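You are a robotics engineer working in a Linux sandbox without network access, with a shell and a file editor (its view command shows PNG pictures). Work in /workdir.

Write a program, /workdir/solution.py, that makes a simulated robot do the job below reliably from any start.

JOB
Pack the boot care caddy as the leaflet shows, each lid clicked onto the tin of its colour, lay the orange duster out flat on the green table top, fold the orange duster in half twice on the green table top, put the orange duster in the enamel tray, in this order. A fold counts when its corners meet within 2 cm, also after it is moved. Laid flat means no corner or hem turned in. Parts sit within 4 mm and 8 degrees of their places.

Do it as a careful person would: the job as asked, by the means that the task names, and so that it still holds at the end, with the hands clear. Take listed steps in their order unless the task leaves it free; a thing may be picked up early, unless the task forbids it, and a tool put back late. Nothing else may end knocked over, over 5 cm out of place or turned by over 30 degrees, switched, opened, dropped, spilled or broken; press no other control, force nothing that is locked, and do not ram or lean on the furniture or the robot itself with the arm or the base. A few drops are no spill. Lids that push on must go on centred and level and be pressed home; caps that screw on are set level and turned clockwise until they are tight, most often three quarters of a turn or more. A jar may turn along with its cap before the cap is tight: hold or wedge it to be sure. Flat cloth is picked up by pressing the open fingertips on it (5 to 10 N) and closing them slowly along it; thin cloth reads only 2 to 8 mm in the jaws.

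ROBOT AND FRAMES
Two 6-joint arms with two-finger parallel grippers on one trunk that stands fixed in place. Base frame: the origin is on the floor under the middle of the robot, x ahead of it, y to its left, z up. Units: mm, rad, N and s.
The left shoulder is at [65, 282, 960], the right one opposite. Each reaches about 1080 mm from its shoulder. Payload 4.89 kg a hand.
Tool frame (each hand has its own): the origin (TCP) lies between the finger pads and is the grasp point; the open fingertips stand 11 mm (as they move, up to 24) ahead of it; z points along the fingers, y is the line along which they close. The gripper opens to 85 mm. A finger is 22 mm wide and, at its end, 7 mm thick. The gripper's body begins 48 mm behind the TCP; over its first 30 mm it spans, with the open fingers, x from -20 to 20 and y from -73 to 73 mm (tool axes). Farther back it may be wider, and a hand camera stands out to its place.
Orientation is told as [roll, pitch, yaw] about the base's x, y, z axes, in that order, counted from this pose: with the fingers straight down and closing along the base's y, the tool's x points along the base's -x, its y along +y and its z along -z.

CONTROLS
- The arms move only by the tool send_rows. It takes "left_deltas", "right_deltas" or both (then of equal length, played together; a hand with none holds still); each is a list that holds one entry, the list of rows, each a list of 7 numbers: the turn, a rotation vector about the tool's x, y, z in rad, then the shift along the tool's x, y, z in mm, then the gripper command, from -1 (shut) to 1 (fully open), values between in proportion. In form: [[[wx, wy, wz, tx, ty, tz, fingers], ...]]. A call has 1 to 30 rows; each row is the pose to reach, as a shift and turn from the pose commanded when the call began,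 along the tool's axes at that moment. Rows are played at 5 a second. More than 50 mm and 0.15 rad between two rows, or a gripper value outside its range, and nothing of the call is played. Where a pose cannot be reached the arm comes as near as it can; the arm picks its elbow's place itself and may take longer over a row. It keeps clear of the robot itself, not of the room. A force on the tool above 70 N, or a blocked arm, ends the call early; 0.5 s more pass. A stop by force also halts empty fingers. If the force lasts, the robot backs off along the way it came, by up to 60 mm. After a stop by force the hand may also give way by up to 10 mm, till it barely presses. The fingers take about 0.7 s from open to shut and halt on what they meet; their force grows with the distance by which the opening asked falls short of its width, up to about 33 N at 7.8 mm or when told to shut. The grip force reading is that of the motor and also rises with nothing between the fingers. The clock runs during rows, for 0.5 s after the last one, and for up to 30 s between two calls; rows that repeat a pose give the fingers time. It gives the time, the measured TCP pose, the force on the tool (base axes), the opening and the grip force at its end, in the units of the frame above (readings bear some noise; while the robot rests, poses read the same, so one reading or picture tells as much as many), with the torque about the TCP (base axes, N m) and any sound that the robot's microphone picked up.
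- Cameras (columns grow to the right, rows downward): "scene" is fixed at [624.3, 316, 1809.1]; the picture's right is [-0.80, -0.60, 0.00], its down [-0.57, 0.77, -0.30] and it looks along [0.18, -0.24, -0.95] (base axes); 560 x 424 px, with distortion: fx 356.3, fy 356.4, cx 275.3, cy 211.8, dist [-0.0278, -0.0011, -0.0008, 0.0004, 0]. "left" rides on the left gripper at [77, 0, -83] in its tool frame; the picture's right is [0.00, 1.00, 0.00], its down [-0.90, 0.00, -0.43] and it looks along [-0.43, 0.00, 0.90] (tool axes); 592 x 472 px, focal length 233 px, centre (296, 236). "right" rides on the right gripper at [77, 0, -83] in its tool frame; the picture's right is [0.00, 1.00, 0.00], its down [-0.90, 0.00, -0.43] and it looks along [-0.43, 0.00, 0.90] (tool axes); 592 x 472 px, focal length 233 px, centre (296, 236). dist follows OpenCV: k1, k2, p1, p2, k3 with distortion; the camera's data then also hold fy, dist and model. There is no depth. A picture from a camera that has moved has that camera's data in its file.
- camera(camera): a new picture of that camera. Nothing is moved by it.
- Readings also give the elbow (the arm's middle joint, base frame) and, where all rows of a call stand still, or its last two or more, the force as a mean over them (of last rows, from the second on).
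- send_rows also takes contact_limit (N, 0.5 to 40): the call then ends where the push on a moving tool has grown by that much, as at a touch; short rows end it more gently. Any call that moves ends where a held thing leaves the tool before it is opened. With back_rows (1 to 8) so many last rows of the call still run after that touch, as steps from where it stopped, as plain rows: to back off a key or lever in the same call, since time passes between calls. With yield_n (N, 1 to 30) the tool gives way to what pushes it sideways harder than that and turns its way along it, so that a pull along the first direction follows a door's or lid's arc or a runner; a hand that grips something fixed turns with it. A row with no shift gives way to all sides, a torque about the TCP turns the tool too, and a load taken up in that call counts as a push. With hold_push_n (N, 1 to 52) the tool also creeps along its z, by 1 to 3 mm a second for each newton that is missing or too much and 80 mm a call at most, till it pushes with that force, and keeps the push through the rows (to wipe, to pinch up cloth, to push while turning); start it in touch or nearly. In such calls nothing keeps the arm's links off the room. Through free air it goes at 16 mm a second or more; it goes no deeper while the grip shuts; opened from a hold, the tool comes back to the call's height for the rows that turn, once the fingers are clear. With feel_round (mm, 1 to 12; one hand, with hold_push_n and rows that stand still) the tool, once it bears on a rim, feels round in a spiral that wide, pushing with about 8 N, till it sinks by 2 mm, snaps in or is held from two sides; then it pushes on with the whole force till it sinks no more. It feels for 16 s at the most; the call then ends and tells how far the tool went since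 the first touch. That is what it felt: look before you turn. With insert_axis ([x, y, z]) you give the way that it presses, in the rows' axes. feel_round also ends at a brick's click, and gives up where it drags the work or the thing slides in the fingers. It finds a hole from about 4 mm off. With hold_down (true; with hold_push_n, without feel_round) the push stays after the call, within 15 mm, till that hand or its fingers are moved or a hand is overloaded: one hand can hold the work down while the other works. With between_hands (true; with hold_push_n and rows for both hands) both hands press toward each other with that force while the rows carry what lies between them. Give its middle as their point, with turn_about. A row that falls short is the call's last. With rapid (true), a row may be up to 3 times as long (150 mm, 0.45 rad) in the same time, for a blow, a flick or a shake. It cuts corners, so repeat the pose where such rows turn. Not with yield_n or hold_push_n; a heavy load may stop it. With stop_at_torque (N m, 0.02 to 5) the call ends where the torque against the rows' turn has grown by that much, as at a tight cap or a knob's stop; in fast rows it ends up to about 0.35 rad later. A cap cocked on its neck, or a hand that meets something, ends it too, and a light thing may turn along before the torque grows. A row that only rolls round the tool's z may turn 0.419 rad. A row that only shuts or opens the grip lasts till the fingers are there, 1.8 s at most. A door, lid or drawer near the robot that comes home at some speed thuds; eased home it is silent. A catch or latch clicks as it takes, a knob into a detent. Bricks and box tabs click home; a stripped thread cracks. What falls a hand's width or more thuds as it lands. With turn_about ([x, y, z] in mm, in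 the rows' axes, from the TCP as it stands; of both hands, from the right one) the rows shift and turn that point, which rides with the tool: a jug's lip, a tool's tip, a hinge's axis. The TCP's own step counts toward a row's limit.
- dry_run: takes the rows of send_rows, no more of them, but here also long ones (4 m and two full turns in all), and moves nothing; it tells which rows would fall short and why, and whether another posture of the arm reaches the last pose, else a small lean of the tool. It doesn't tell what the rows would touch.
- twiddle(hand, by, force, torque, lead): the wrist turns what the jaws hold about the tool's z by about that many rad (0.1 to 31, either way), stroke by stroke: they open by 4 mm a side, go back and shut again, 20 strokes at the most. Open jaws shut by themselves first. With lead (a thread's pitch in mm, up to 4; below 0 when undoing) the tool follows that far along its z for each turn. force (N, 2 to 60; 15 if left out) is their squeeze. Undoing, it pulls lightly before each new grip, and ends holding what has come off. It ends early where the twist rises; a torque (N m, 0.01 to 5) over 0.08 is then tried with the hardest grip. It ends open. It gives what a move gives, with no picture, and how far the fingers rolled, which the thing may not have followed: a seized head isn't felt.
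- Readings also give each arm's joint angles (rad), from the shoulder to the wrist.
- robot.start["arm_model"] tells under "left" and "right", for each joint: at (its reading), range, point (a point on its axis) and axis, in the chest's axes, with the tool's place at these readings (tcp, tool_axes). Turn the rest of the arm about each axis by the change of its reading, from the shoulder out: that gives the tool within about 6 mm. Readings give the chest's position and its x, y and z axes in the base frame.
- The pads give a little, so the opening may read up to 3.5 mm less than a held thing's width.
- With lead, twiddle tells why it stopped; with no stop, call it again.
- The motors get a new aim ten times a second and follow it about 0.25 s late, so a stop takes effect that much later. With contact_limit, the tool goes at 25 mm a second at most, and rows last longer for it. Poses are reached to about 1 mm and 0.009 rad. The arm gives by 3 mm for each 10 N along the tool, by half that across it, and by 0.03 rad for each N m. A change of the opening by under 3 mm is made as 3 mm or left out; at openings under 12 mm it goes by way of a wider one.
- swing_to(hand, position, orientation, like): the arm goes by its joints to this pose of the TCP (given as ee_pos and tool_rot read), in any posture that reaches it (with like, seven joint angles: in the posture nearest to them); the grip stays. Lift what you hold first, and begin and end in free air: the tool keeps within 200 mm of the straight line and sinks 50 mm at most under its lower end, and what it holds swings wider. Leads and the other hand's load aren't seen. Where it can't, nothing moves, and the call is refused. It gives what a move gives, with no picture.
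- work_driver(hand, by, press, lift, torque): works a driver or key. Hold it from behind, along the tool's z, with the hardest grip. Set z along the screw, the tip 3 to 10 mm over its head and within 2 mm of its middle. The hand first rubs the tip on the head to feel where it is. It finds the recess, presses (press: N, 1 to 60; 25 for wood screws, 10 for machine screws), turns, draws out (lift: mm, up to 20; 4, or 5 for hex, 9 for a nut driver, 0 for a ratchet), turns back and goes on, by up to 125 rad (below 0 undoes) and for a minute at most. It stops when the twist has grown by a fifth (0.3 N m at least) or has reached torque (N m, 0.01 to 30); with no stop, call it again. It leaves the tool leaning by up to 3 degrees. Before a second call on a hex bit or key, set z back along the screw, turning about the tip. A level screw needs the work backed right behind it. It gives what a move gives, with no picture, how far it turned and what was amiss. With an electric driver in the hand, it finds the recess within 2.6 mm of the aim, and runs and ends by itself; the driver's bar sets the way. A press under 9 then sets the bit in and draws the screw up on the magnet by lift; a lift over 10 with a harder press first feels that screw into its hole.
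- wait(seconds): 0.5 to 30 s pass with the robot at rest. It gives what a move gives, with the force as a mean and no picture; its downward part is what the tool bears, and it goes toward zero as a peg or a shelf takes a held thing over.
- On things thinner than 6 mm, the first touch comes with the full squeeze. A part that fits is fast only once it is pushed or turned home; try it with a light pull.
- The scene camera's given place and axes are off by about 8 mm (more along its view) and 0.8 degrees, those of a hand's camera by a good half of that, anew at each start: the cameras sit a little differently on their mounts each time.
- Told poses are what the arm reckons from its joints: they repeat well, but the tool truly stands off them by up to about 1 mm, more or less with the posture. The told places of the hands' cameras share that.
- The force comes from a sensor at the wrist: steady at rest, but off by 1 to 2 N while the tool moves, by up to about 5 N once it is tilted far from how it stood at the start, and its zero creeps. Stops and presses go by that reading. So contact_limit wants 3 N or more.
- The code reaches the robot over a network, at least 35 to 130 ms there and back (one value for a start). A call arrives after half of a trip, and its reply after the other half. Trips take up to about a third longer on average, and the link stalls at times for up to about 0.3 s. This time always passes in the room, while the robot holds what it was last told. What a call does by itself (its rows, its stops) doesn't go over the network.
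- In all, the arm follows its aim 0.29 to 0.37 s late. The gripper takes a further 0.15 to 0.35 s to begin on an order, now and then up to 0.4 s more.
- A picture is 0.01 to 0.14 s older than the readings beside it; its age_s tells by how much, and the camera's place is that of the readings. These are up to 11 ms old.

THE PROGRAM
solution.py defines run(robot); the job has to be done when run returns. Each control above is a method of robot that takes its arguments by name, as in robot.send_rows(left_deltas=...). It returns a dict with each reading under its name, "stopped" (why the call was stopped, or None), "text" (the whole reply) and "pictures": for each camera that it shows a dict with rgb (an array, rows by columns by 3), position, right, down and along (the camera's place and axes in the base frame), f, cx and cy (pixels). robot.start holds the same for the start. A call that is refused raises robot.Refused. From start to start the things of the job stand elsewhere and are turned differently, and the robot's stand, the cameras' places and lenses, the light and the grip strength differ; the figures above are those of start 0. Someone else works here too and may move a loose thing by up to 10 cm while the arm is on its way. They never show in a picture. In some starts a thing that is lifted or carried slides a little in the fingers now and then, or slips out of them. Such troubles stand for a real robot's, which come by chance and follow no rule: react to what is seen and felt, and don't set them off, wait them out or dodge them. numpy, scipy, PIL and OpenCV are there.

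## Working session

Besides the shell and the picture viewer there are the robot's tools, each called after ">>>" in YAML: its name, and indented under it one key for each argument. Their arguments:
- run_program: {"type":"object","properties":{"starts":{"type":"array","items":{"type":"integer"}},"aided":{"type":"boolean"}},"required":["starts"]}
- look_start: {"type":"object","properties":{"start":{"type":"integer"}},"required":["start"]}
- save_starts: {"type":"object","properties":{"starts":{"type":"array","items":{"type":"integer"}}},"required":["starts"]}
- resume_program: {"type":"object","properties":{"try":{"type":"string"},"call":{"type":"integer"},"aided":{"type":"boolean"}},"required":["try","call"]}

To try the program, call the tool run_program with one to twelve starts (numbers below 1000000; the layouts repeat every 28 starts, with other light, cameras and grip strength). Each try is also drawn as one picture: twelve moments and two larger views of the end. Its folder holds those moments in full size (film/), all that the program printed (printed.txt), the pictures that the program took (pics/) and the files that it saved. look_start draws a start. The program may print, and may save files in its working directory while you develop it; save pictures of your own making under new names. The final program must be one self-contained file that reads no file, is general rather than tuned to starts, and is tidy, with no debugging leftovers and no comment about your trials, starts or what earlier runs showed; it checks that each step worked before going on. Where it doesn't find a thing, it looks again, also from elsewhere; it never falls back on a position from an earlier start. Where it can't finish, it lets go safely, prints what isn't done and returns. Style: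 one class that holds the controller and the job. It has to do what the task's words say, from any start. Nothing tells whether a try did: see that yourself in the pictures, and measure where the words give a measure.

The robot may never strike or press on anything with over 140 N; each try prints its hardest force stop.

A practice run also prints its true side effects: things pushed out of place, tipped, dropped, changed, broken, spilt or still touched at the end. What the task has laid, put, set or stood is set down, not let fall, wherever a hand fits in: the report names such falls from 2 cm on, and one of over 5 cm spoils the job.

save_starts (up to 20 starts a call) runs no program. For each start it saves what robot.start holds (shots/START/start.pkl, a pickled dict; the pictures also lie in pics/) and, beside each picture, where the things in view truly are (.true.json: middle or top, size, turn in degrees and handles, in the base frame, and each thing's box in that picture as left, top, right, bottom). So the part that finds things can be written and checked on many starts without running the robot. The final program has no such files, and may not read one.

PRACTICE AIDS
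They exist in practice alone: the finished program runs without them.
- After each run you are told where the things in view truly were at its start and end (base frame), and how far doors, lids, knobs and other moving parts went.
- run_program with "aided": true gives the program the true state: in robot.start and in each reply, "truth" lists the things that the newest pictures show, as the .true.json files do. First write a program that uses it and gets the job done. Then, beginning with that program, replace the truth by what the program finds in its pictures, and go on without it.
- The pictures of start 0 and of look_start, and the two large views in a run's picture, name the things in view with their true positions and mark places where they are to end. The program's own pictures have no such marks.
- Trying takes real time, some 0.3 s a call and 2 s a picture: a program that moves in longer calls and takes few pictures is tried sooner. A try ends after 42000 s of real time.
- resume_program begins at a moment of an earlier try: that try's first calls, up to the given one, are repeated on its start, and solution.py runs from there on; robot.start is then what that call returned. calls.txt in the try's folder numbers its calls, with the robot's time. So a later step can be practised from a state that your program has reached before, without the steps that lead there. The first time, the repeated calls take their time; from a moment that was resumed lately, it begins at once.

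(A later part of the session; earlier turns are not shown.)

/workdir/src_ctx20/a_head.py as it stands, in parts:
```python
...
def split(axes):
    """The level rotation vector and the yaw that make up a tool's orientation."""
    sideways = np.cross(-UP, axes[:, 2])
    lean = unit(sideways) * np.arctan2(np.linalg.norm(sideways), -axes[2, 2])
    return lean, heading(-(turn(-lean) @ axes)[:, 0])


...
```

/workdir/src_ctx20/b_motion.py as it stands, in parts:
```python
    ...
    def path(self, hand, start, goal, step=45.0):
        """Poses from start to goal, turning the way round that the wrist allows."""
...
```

View /workdir/dev/flat.png

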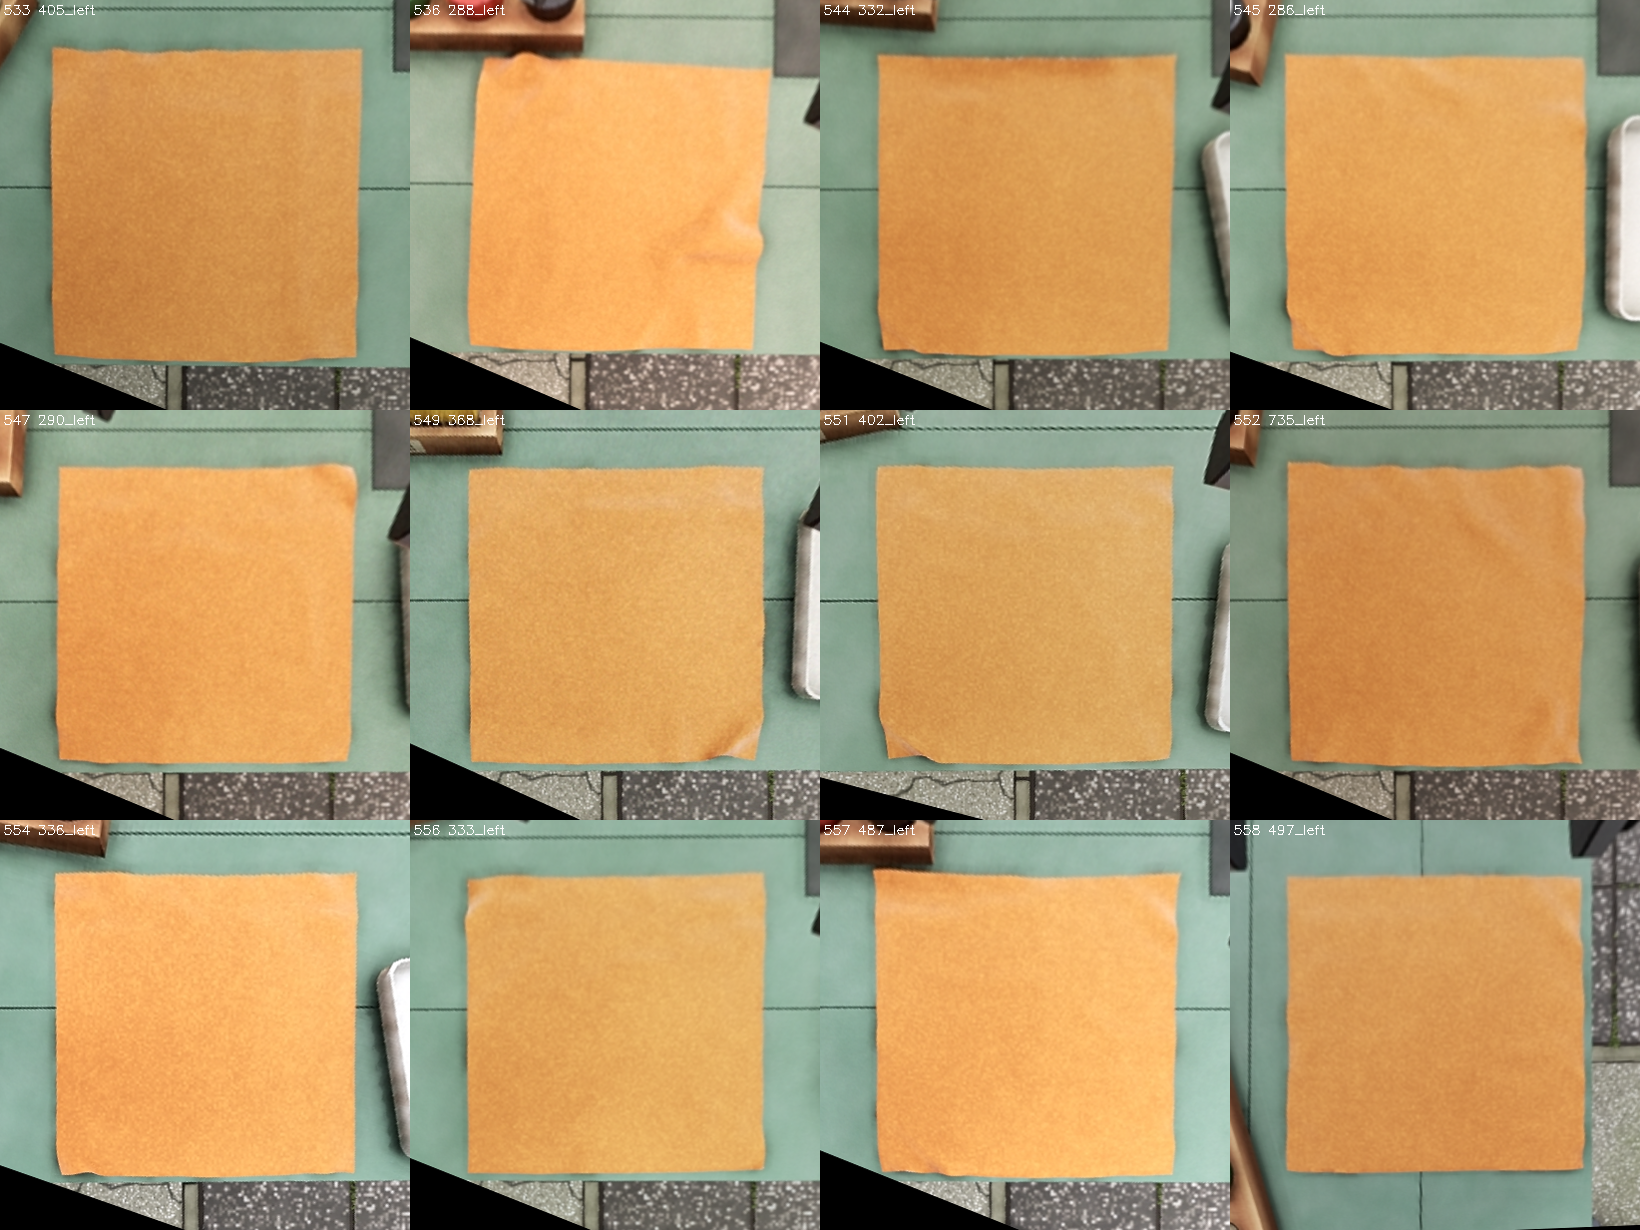

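View /workdir/dev/folds.png

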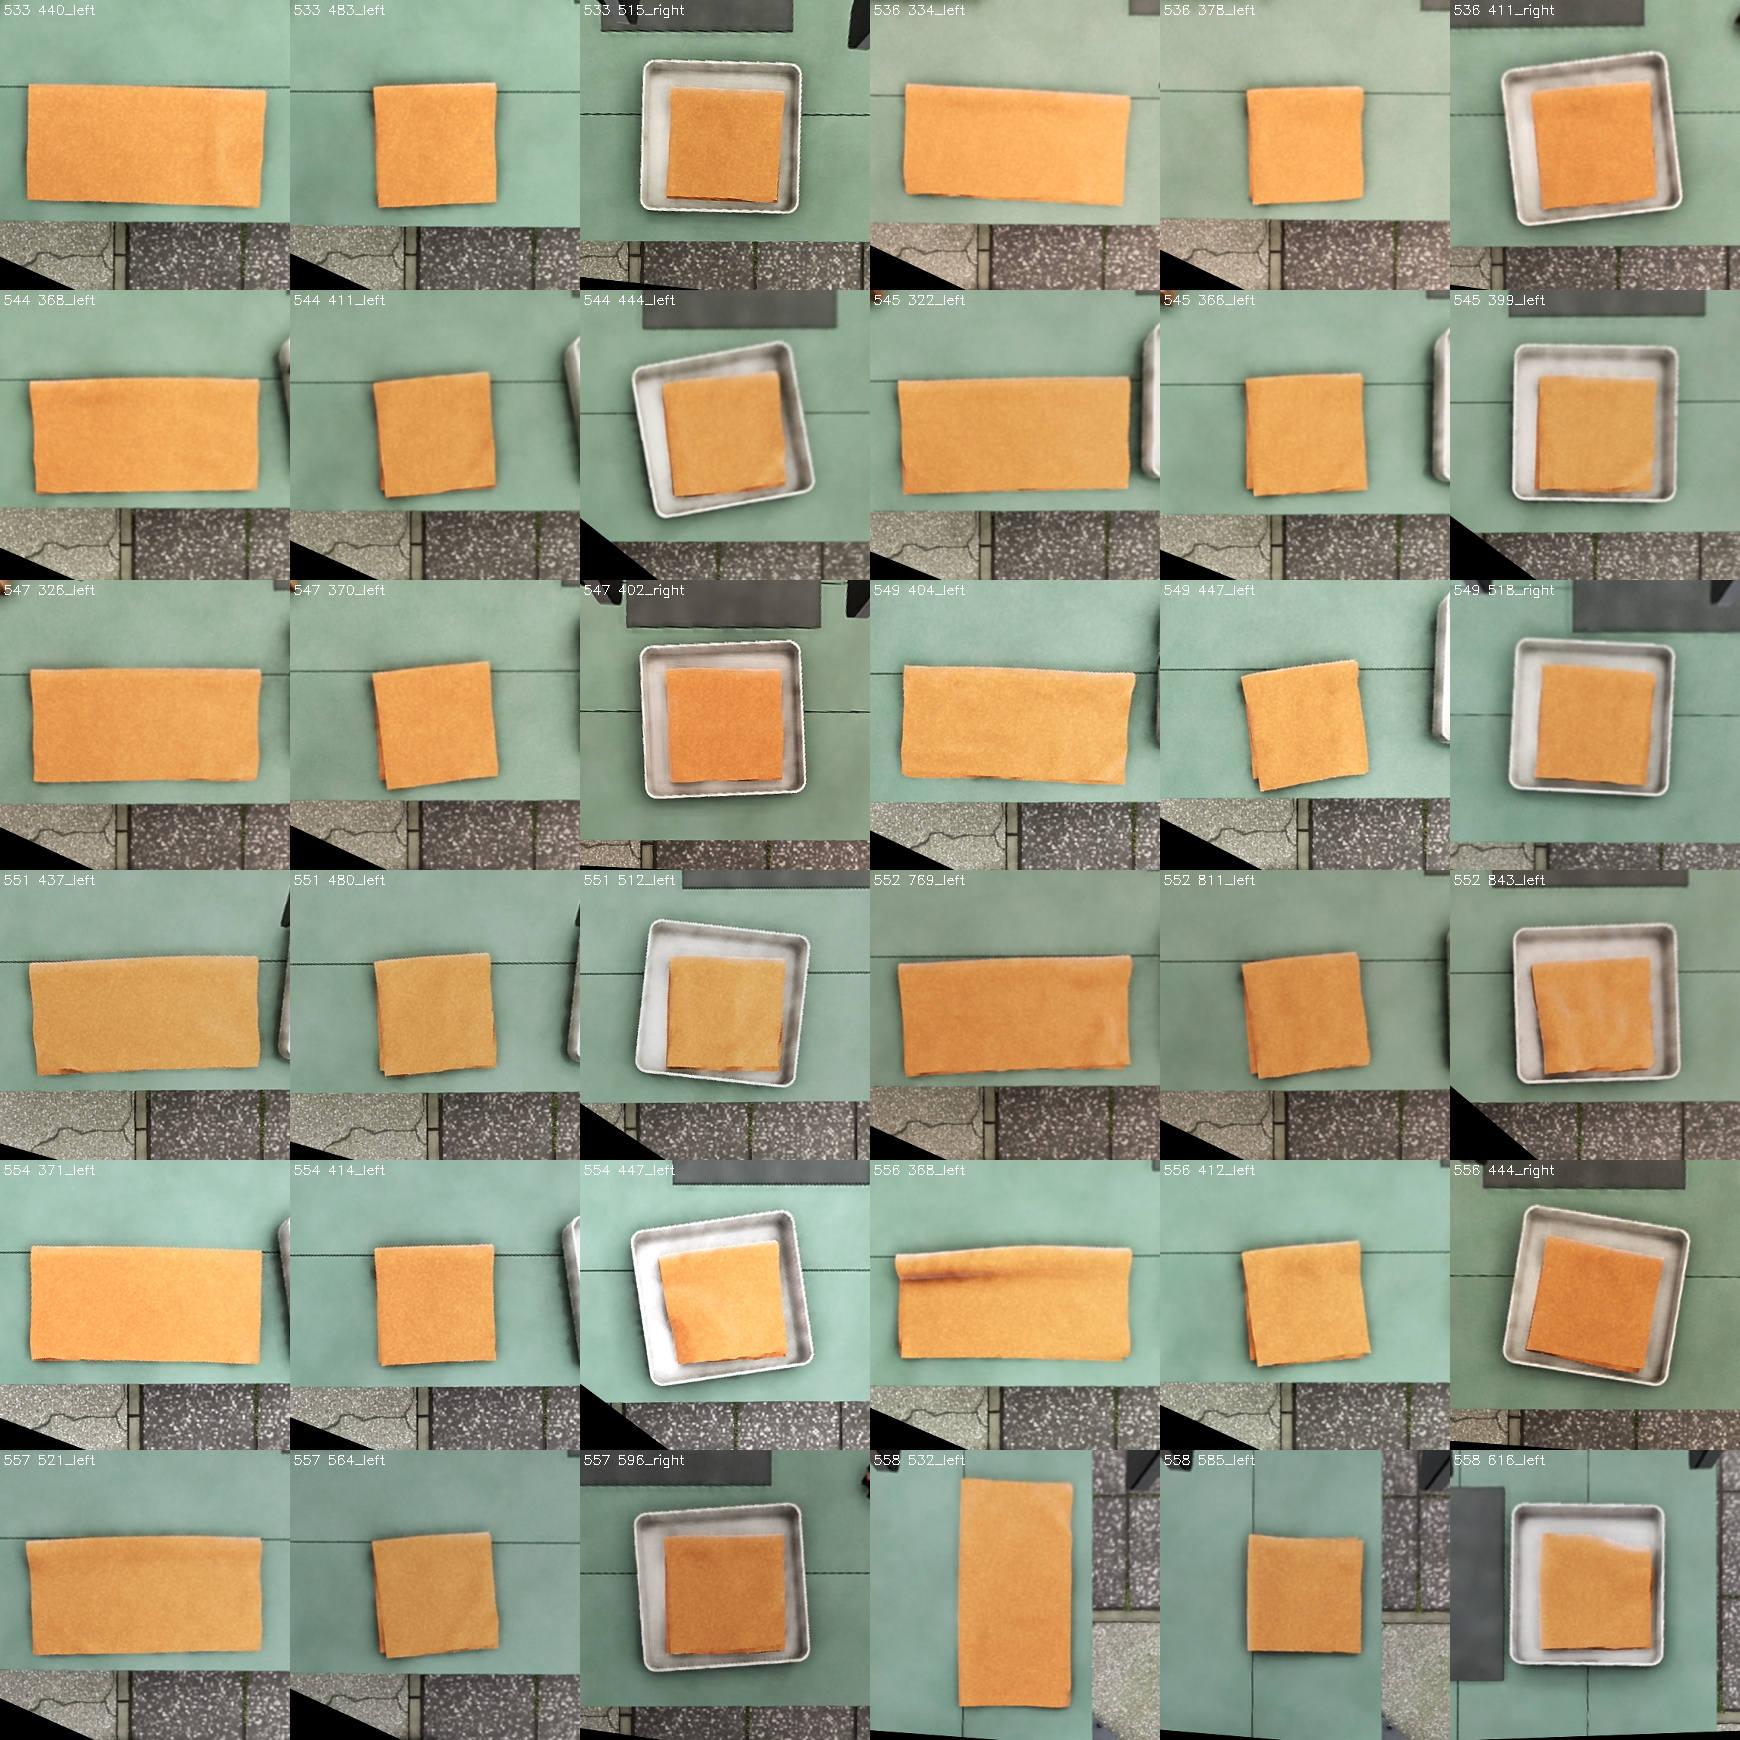

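```bash
cd /workdir && python3 - <<'E'
import glob,os,cv2,numpy as np
T=[]
for s,lo,hi in ((552,470,560),(549,445,520)):
    P=[p for p in sorted(glob.glob(f'runs/113_start{s}/pics/*.png'),key=lambda p:int(os.path.basename(p).split('_')[0])) if lo<=int(os.path.basename(p).split('_')[0])<=hi][:10]
    for p in P:
        im=cv2.resize(cv2.imread(p),(355,283),interpolation=cv2.INTER_AREA); T.append(cv2.putText(im,f'{s} '+os.path.basename(p),(3,14),0,.5,(0,255,255),1))
    while len(T)%5: T.append(0*T[0])
cv2.imwrite('dev/m.png',np.vstack([np.hstack(T[i:i+5]) for i in range(0,len(T),5)]))
E
cat > /tmp/m.py <<'E'
import numpy as np
from scipy.optimize import least_squares
S=np.array([(-92,22),(-24,22),(44,22),(-62,-35),(62,-35),(103,22)],float)
R={533:((957,293,-122),(957,293,-122),[(1024,359),(988,301),(953,244),(959,363),(895,259),(922,193)],[[647,-421,752],[644,-424,747],[644,-422,748],[645,-420,750]]),
536:((916,132,87),(956,135,90),[(934,42),(934,111),(934,179),(991,72),(992,197),(934,238)],[[655,-456,747],[655,-457,748],[655,-455,750],[655,-459,745]]),
544:((952,210,72),(990,213,85),[(960,124),(966,190),(972,258),(1019,147),(1029,274),(976,318)],[[664,-373,748],[669,-369,755],[669,-369,745],[666,-370,747]]),
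545:((950,309,76),(951,309,76),[(908,225),(924,290),(940,357),(970,241),(998,363),(953,415)],[[644,-319,748],[650,-315,750],[645,-315,745],[645,-313,747]]),
547:((933,289,-93),(933,289,-93),[(961,380),(957,312),(952,244),(903,353),(895,228),(949,186)],[[672,-392,748],[676,-391,752],[673,-388,745],[673,-387,747]]),
549:((926,202,-94),(969,205,-90),[(990,297),(990,228),(990,162),(933,268),(934,143),(990,102)],[[669,-378,750],[669,-384,748],[672,-382,746],[674,-384,745]]),
551:((969,362,-78),(970,362,-78),[(973,456),(986,390),(1000,324),(923,416),(948,295),(1012,266)],[[631,-257,746],[631,-256,748],[631,-260,750],[637,-256,753]]),
552:((971,286,82),(972,286,82),[(937,198),(947,265),(956,332),(997,219),(1015,343),(964,390)],[[635,-393,747],[639,-388,751],[632,-388,745],[635,-386,747]]),
554:((951,247,68),(988,249,82),[(953,160),(963,228),(971,295),(1014,184),(1031,304),(980,354)],[[649,-330,745],[657,-328,751],[652,-330,750],[648,-326,749]]),
556:((979,297,106),(983,297,106),[(986,203),(967,268),(950,332),(1035,246),(1001,366),(934,390)],[[644,-386,747],[639,-385,745],[644,-390,757],[639,-383,747]]),
557:((924,208,80),(962,213,90),[(941,121),(941,188),(940,256),(997,153),(997,278),(940,316)],[[662,-455,745],[665,-456,747],[664,-461,748],[672,-460,750]]),
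558:((447,510,-149),(443,547,-163),[(537,553),(473,533),(408,512),(493,600),(374,562),(351,494)],[[878,230,749],[882,231,748],[879,229,746],[881,233,751]])}
for k,(a,b,P,C) in R.items():
    t=np.radians(b[2]); M=np.array([[np.cos(t),-np.sin(t)],[np.sin(t),np.cos(t)]]); C=np.array(C)
    print(k,'seat errors',np.linalg.norm((np.array(P)-b[:2])@M-S,axis=1).round(1),'caddy',round(np.hypot(b[0]-a[0],b[1]-a[1])),b[2]-a[2],'corners',np.linalg.norm(C[:,None]-C,axis=-1).max().round(1))
E
python3 /tmp/m.py; for d in runs/113_*; do echo -n "$d scene looks: "; ls $d/pics/*scene.png | xargs -n1 basename | tr '\n' ' '; echo; done
```

```text
533 seat errors [0.5 0.8 0.7 1.6 0.5 1.4] caddy 0 0 corners 6.6
536 seat errors [1. 0. 0. 1. 1. 0.] caddy 40 3 corners 6.4
544 seat errors [0.7 1.  0.8 1.3 2.6 1.2] caddy 38 13 corners 10.0
545 seat errors [0.6 1.  0.3 0.6 3.  1.7] caddy 1 0 corners 7.5
547 seat errors [1.2 0.8 0.7 1.7 0.9 1.2] caddy 0 0 corners 8.2
549 seat errors [1.  1.4 1.4 1.4 0.  1. ] caddy 43 4 corners 9.3
551 seat errors [0.8 0.5 0.8 0.6 1.1 1. ] caddy 1 0 corners 9.3
552 seat errors [0.4 0.3 0.7 1.3 0.6 1.2] caddy 1 0 corners 9.2
554 seat errors [1.  0.3 1.5 1.3 1.6 0.6] caddy 37 14 corners 10.2
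556 seat errors [1.3 1.5 1.3 1.6 1.5 0.5] caddy 4 0 corners 13.9
557 seat errors [1.  1.4 1.  2.  3.  0. ] caddy 38 10 corners 12.2
558 seat errors [0.4 0.6 1.3 1.7 0.6 1.8] caddy 37 -14 corners 6.7
runs/113_start533 scene looks: 000_scene.png 195_scene.png 
runs/113_start536 scene looks: 000_scene.png 186_scene.png 
runs/113_start544 scene looks: 000_scene.png 185_scene.png 
runs/113_start545 scene looks: 000_scene.png 195_scene.png 
runs/113_start547 scene looks: 000_scene.png 185_scene.png 
runs/113_start549 scene looks: 000_scene.png 188_scene.png 
runs/113_start551 scene looks: 000_scene.png 200_scene.png 
runs/113_start552 scene looks: 000_scene.png 277_scene.png 
runs/113_start554 scene looks: 000_scene.png 187_scene.png 
runs/113_start556 scene looks: 000_scene.png 186_scene.png 
runs/113_start557 scene looks: 000_scene.png 186_scene.png 
runs/113_start558 scene looks: 000_scene.png 183_scene.png 
```

View /workdir/dev/m.png

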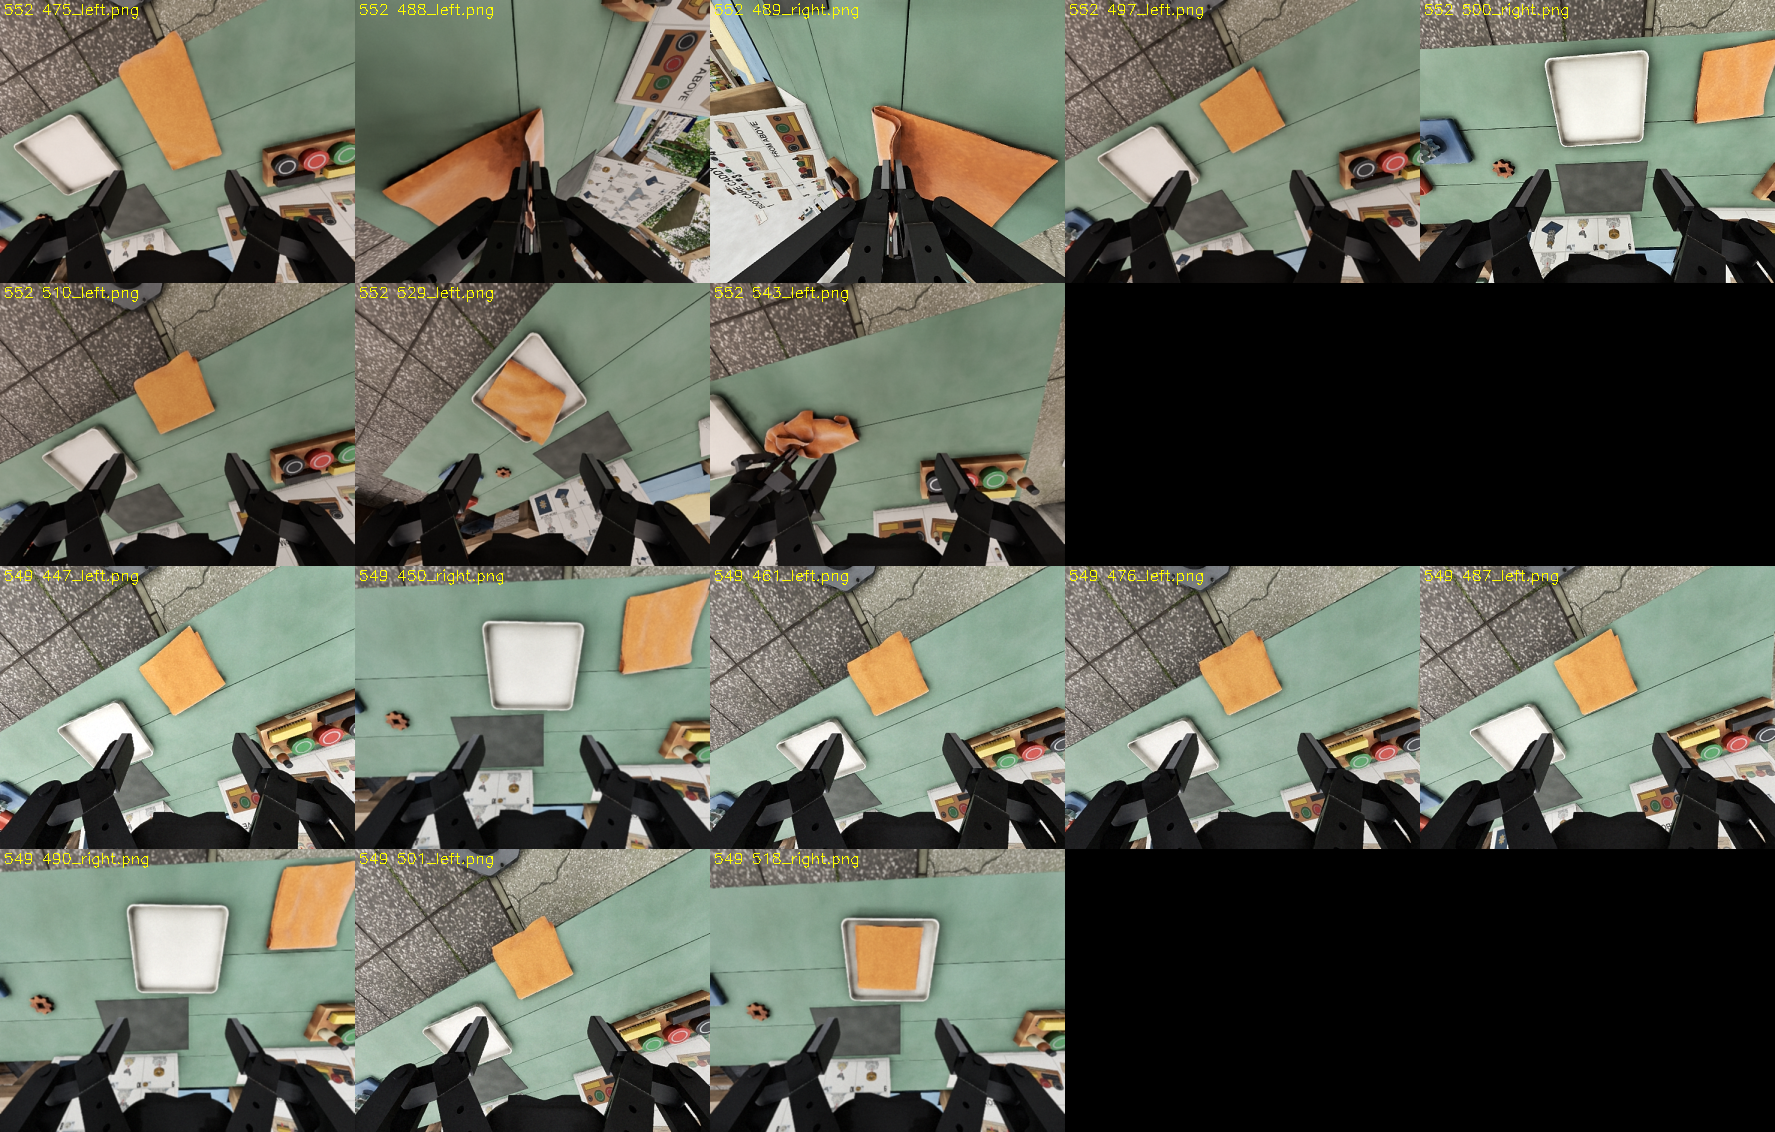

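```bash
cd /workdir && python3 - <<'E'
import glob,os,cv2,numpy as np
num=lambda p:int(os.path.basename(p).split('_')[0])
for s,hi in ((552,277),(551,200),(533,195),(545,195),(547,185)):
    P=[p for p in sorted(glob.glob(f'runs/113_start{s}/pics/*.png'),key=num) if 0<num(p)<hi]
    print(s,len(P),[num(p) for p in P])
    T=[cv2.putText(cv2.resize(cv2.imread(p)[40:400,96:496],(180,162),interpolation=cv2.INTER_AREA),f'{num(p)}',(3,14),0,.5,(0,255,255),1) for p in P]
    while len(T)%10: T.append(0*T[0])
    cv2.imwrite(f'dev/p{s}.png',np.vstack([np.hstack(T[i:i+10]) for i in range(0,len(T),10)]))
E
cat runs/113_start552/printed.txt
```

```text
552 62 [2, 6, 9, 11, 14, 20, 29, 31, 38, 46, 49, 57, 60, 66, 75, 77, 83, 97, 99, 105, 118, 121, 127, 139, 142, 148, 163, 166, 171, 182, 185, 191, 193, 196, 198, 200, 202, 204, 206, 208, 211, 213, 215, 217, 219, 221, 224, 226, 228, 230, 232, 234, 236, 239, 241, 243, 246, 248, 250, 262, 267, 274]
551 33 [2, 6, 9, 11, 14, 20, 29, 31, 38, 50, 53, 59, 72, 74, 80, 83, 89, 102, 104, 111, 123, 126, 132, 144, 147, 152, 164, 166, 171, 183, 185, 190, 198]
533 33 [2, 6, 9, 11, 14, 20, 29, 31, 40, 42, 49, 57, 60, 66, 75, 77, 83, 97, 99, 105, 118, 120, 126, 139, 141, 147, 158, 161, 166, 177, 180, 185, 193]
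545 33 [2, 6, 9, 11, 14, 22, 25, 31, 40, 42, 48, 57, 59, 66, 74, 77, 83, 96, 98, 105, 117, 120, 126, 139, 141, 147, 158, 160, 166, 177, 179, 185, 193]
547 31 [2, 6, 9, 11, 14, 20, 29, 31, 38, 46, 49, 55, 64, 66, 73, 86, 88, 95, 108, 110, 116, 129, 131, 137, 148, 150, 156, 167, 170, 175, 183]
The job is done.
```

View /workdir/dev/p552.png

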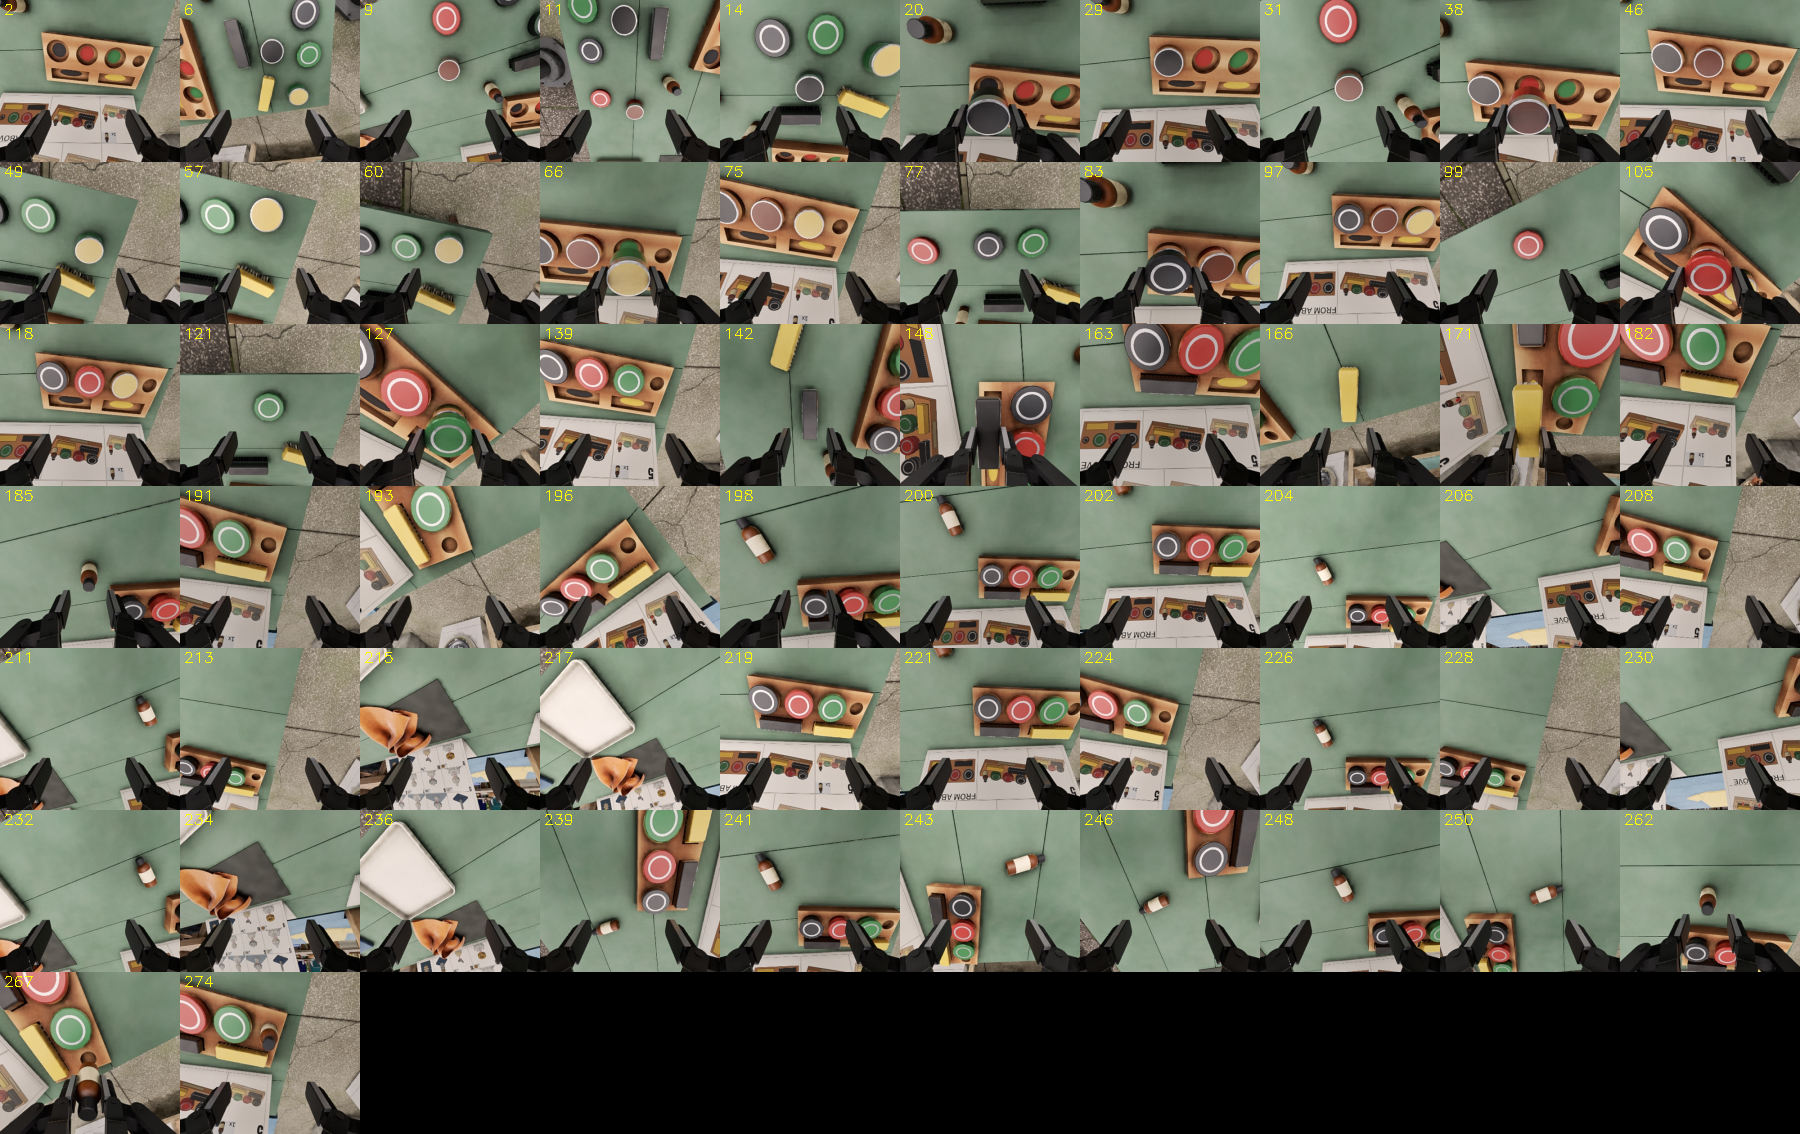

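```bash
cd /workdir && python3 - <<'E'
import glob,os,cv2,numpy as np
R=[]
for s,ns in ((551,(74,80,83,89)),(533,(31,40,42,49)),(545,(14,22,25,31))):
    R.append(np.hstack([cv2.putText(cv2.resize(cv2.imread(glob.glob(f'runs/113_start{s}/pics/{n:03}_*.png')[0]),(400,319),interpolation=cv2.INTER_AREA),f'{s} {n}',(3,14),0,.5,(0,255,255),1) for n in ns]))
cv2.imwrite('dev/m.png',np.vstack(R))
E
cmp solution.py runs/113_start533/solution.py && echo "solution.py is the tried one"; python3 dev/lint.py; grep -nE "open\(|pickle|imread|imwrite|truth|#.*(start|trial|run )" solution.py; grep -n "print(" solution.py; grep -c "^class " solution.py
```

```text
solution.py is the tried one
long def locate 49
undefined set()
self unused set() self undefined set()
2525 Counter()
[]
no doc ['__init__', 'project', 'run', 'misfit', 'merit', 'station']
1141:                print(f"The {name} went into its seat but could not be made out there.")
2502:                    print("Giving up:", trouble)
2519:            print("Stopped:", trouble)
2520:        print("Not done: " + ", ".join(steps[done:]) if steps[done:] else "The job is done.")
1
```

View /workdir/dev/m.png

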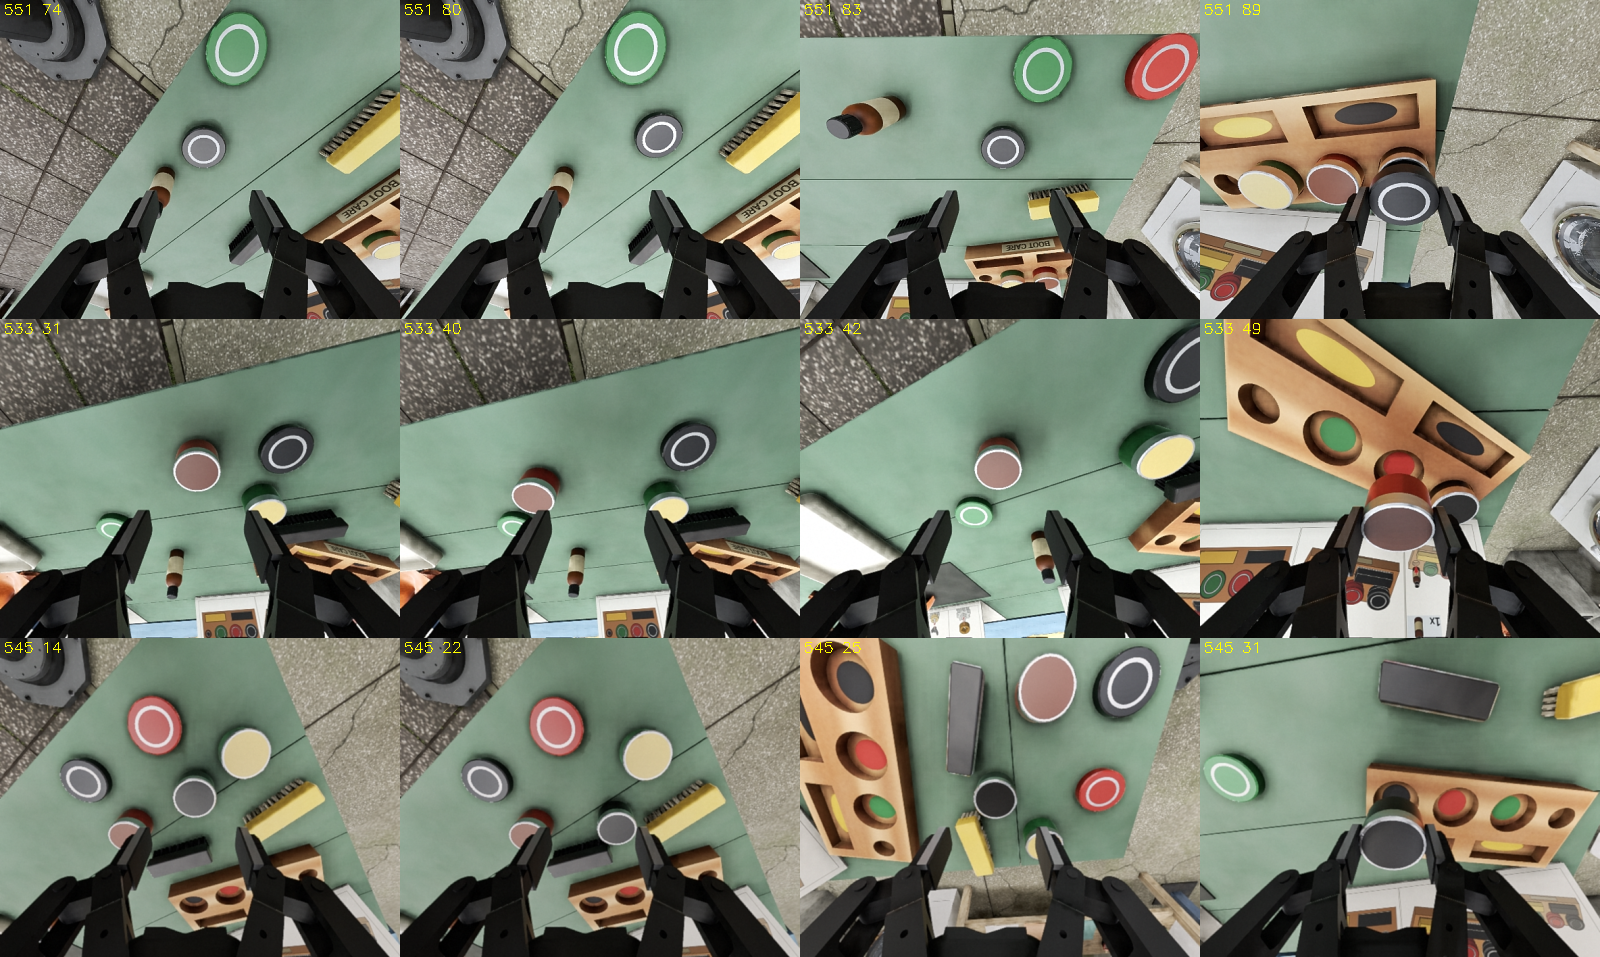

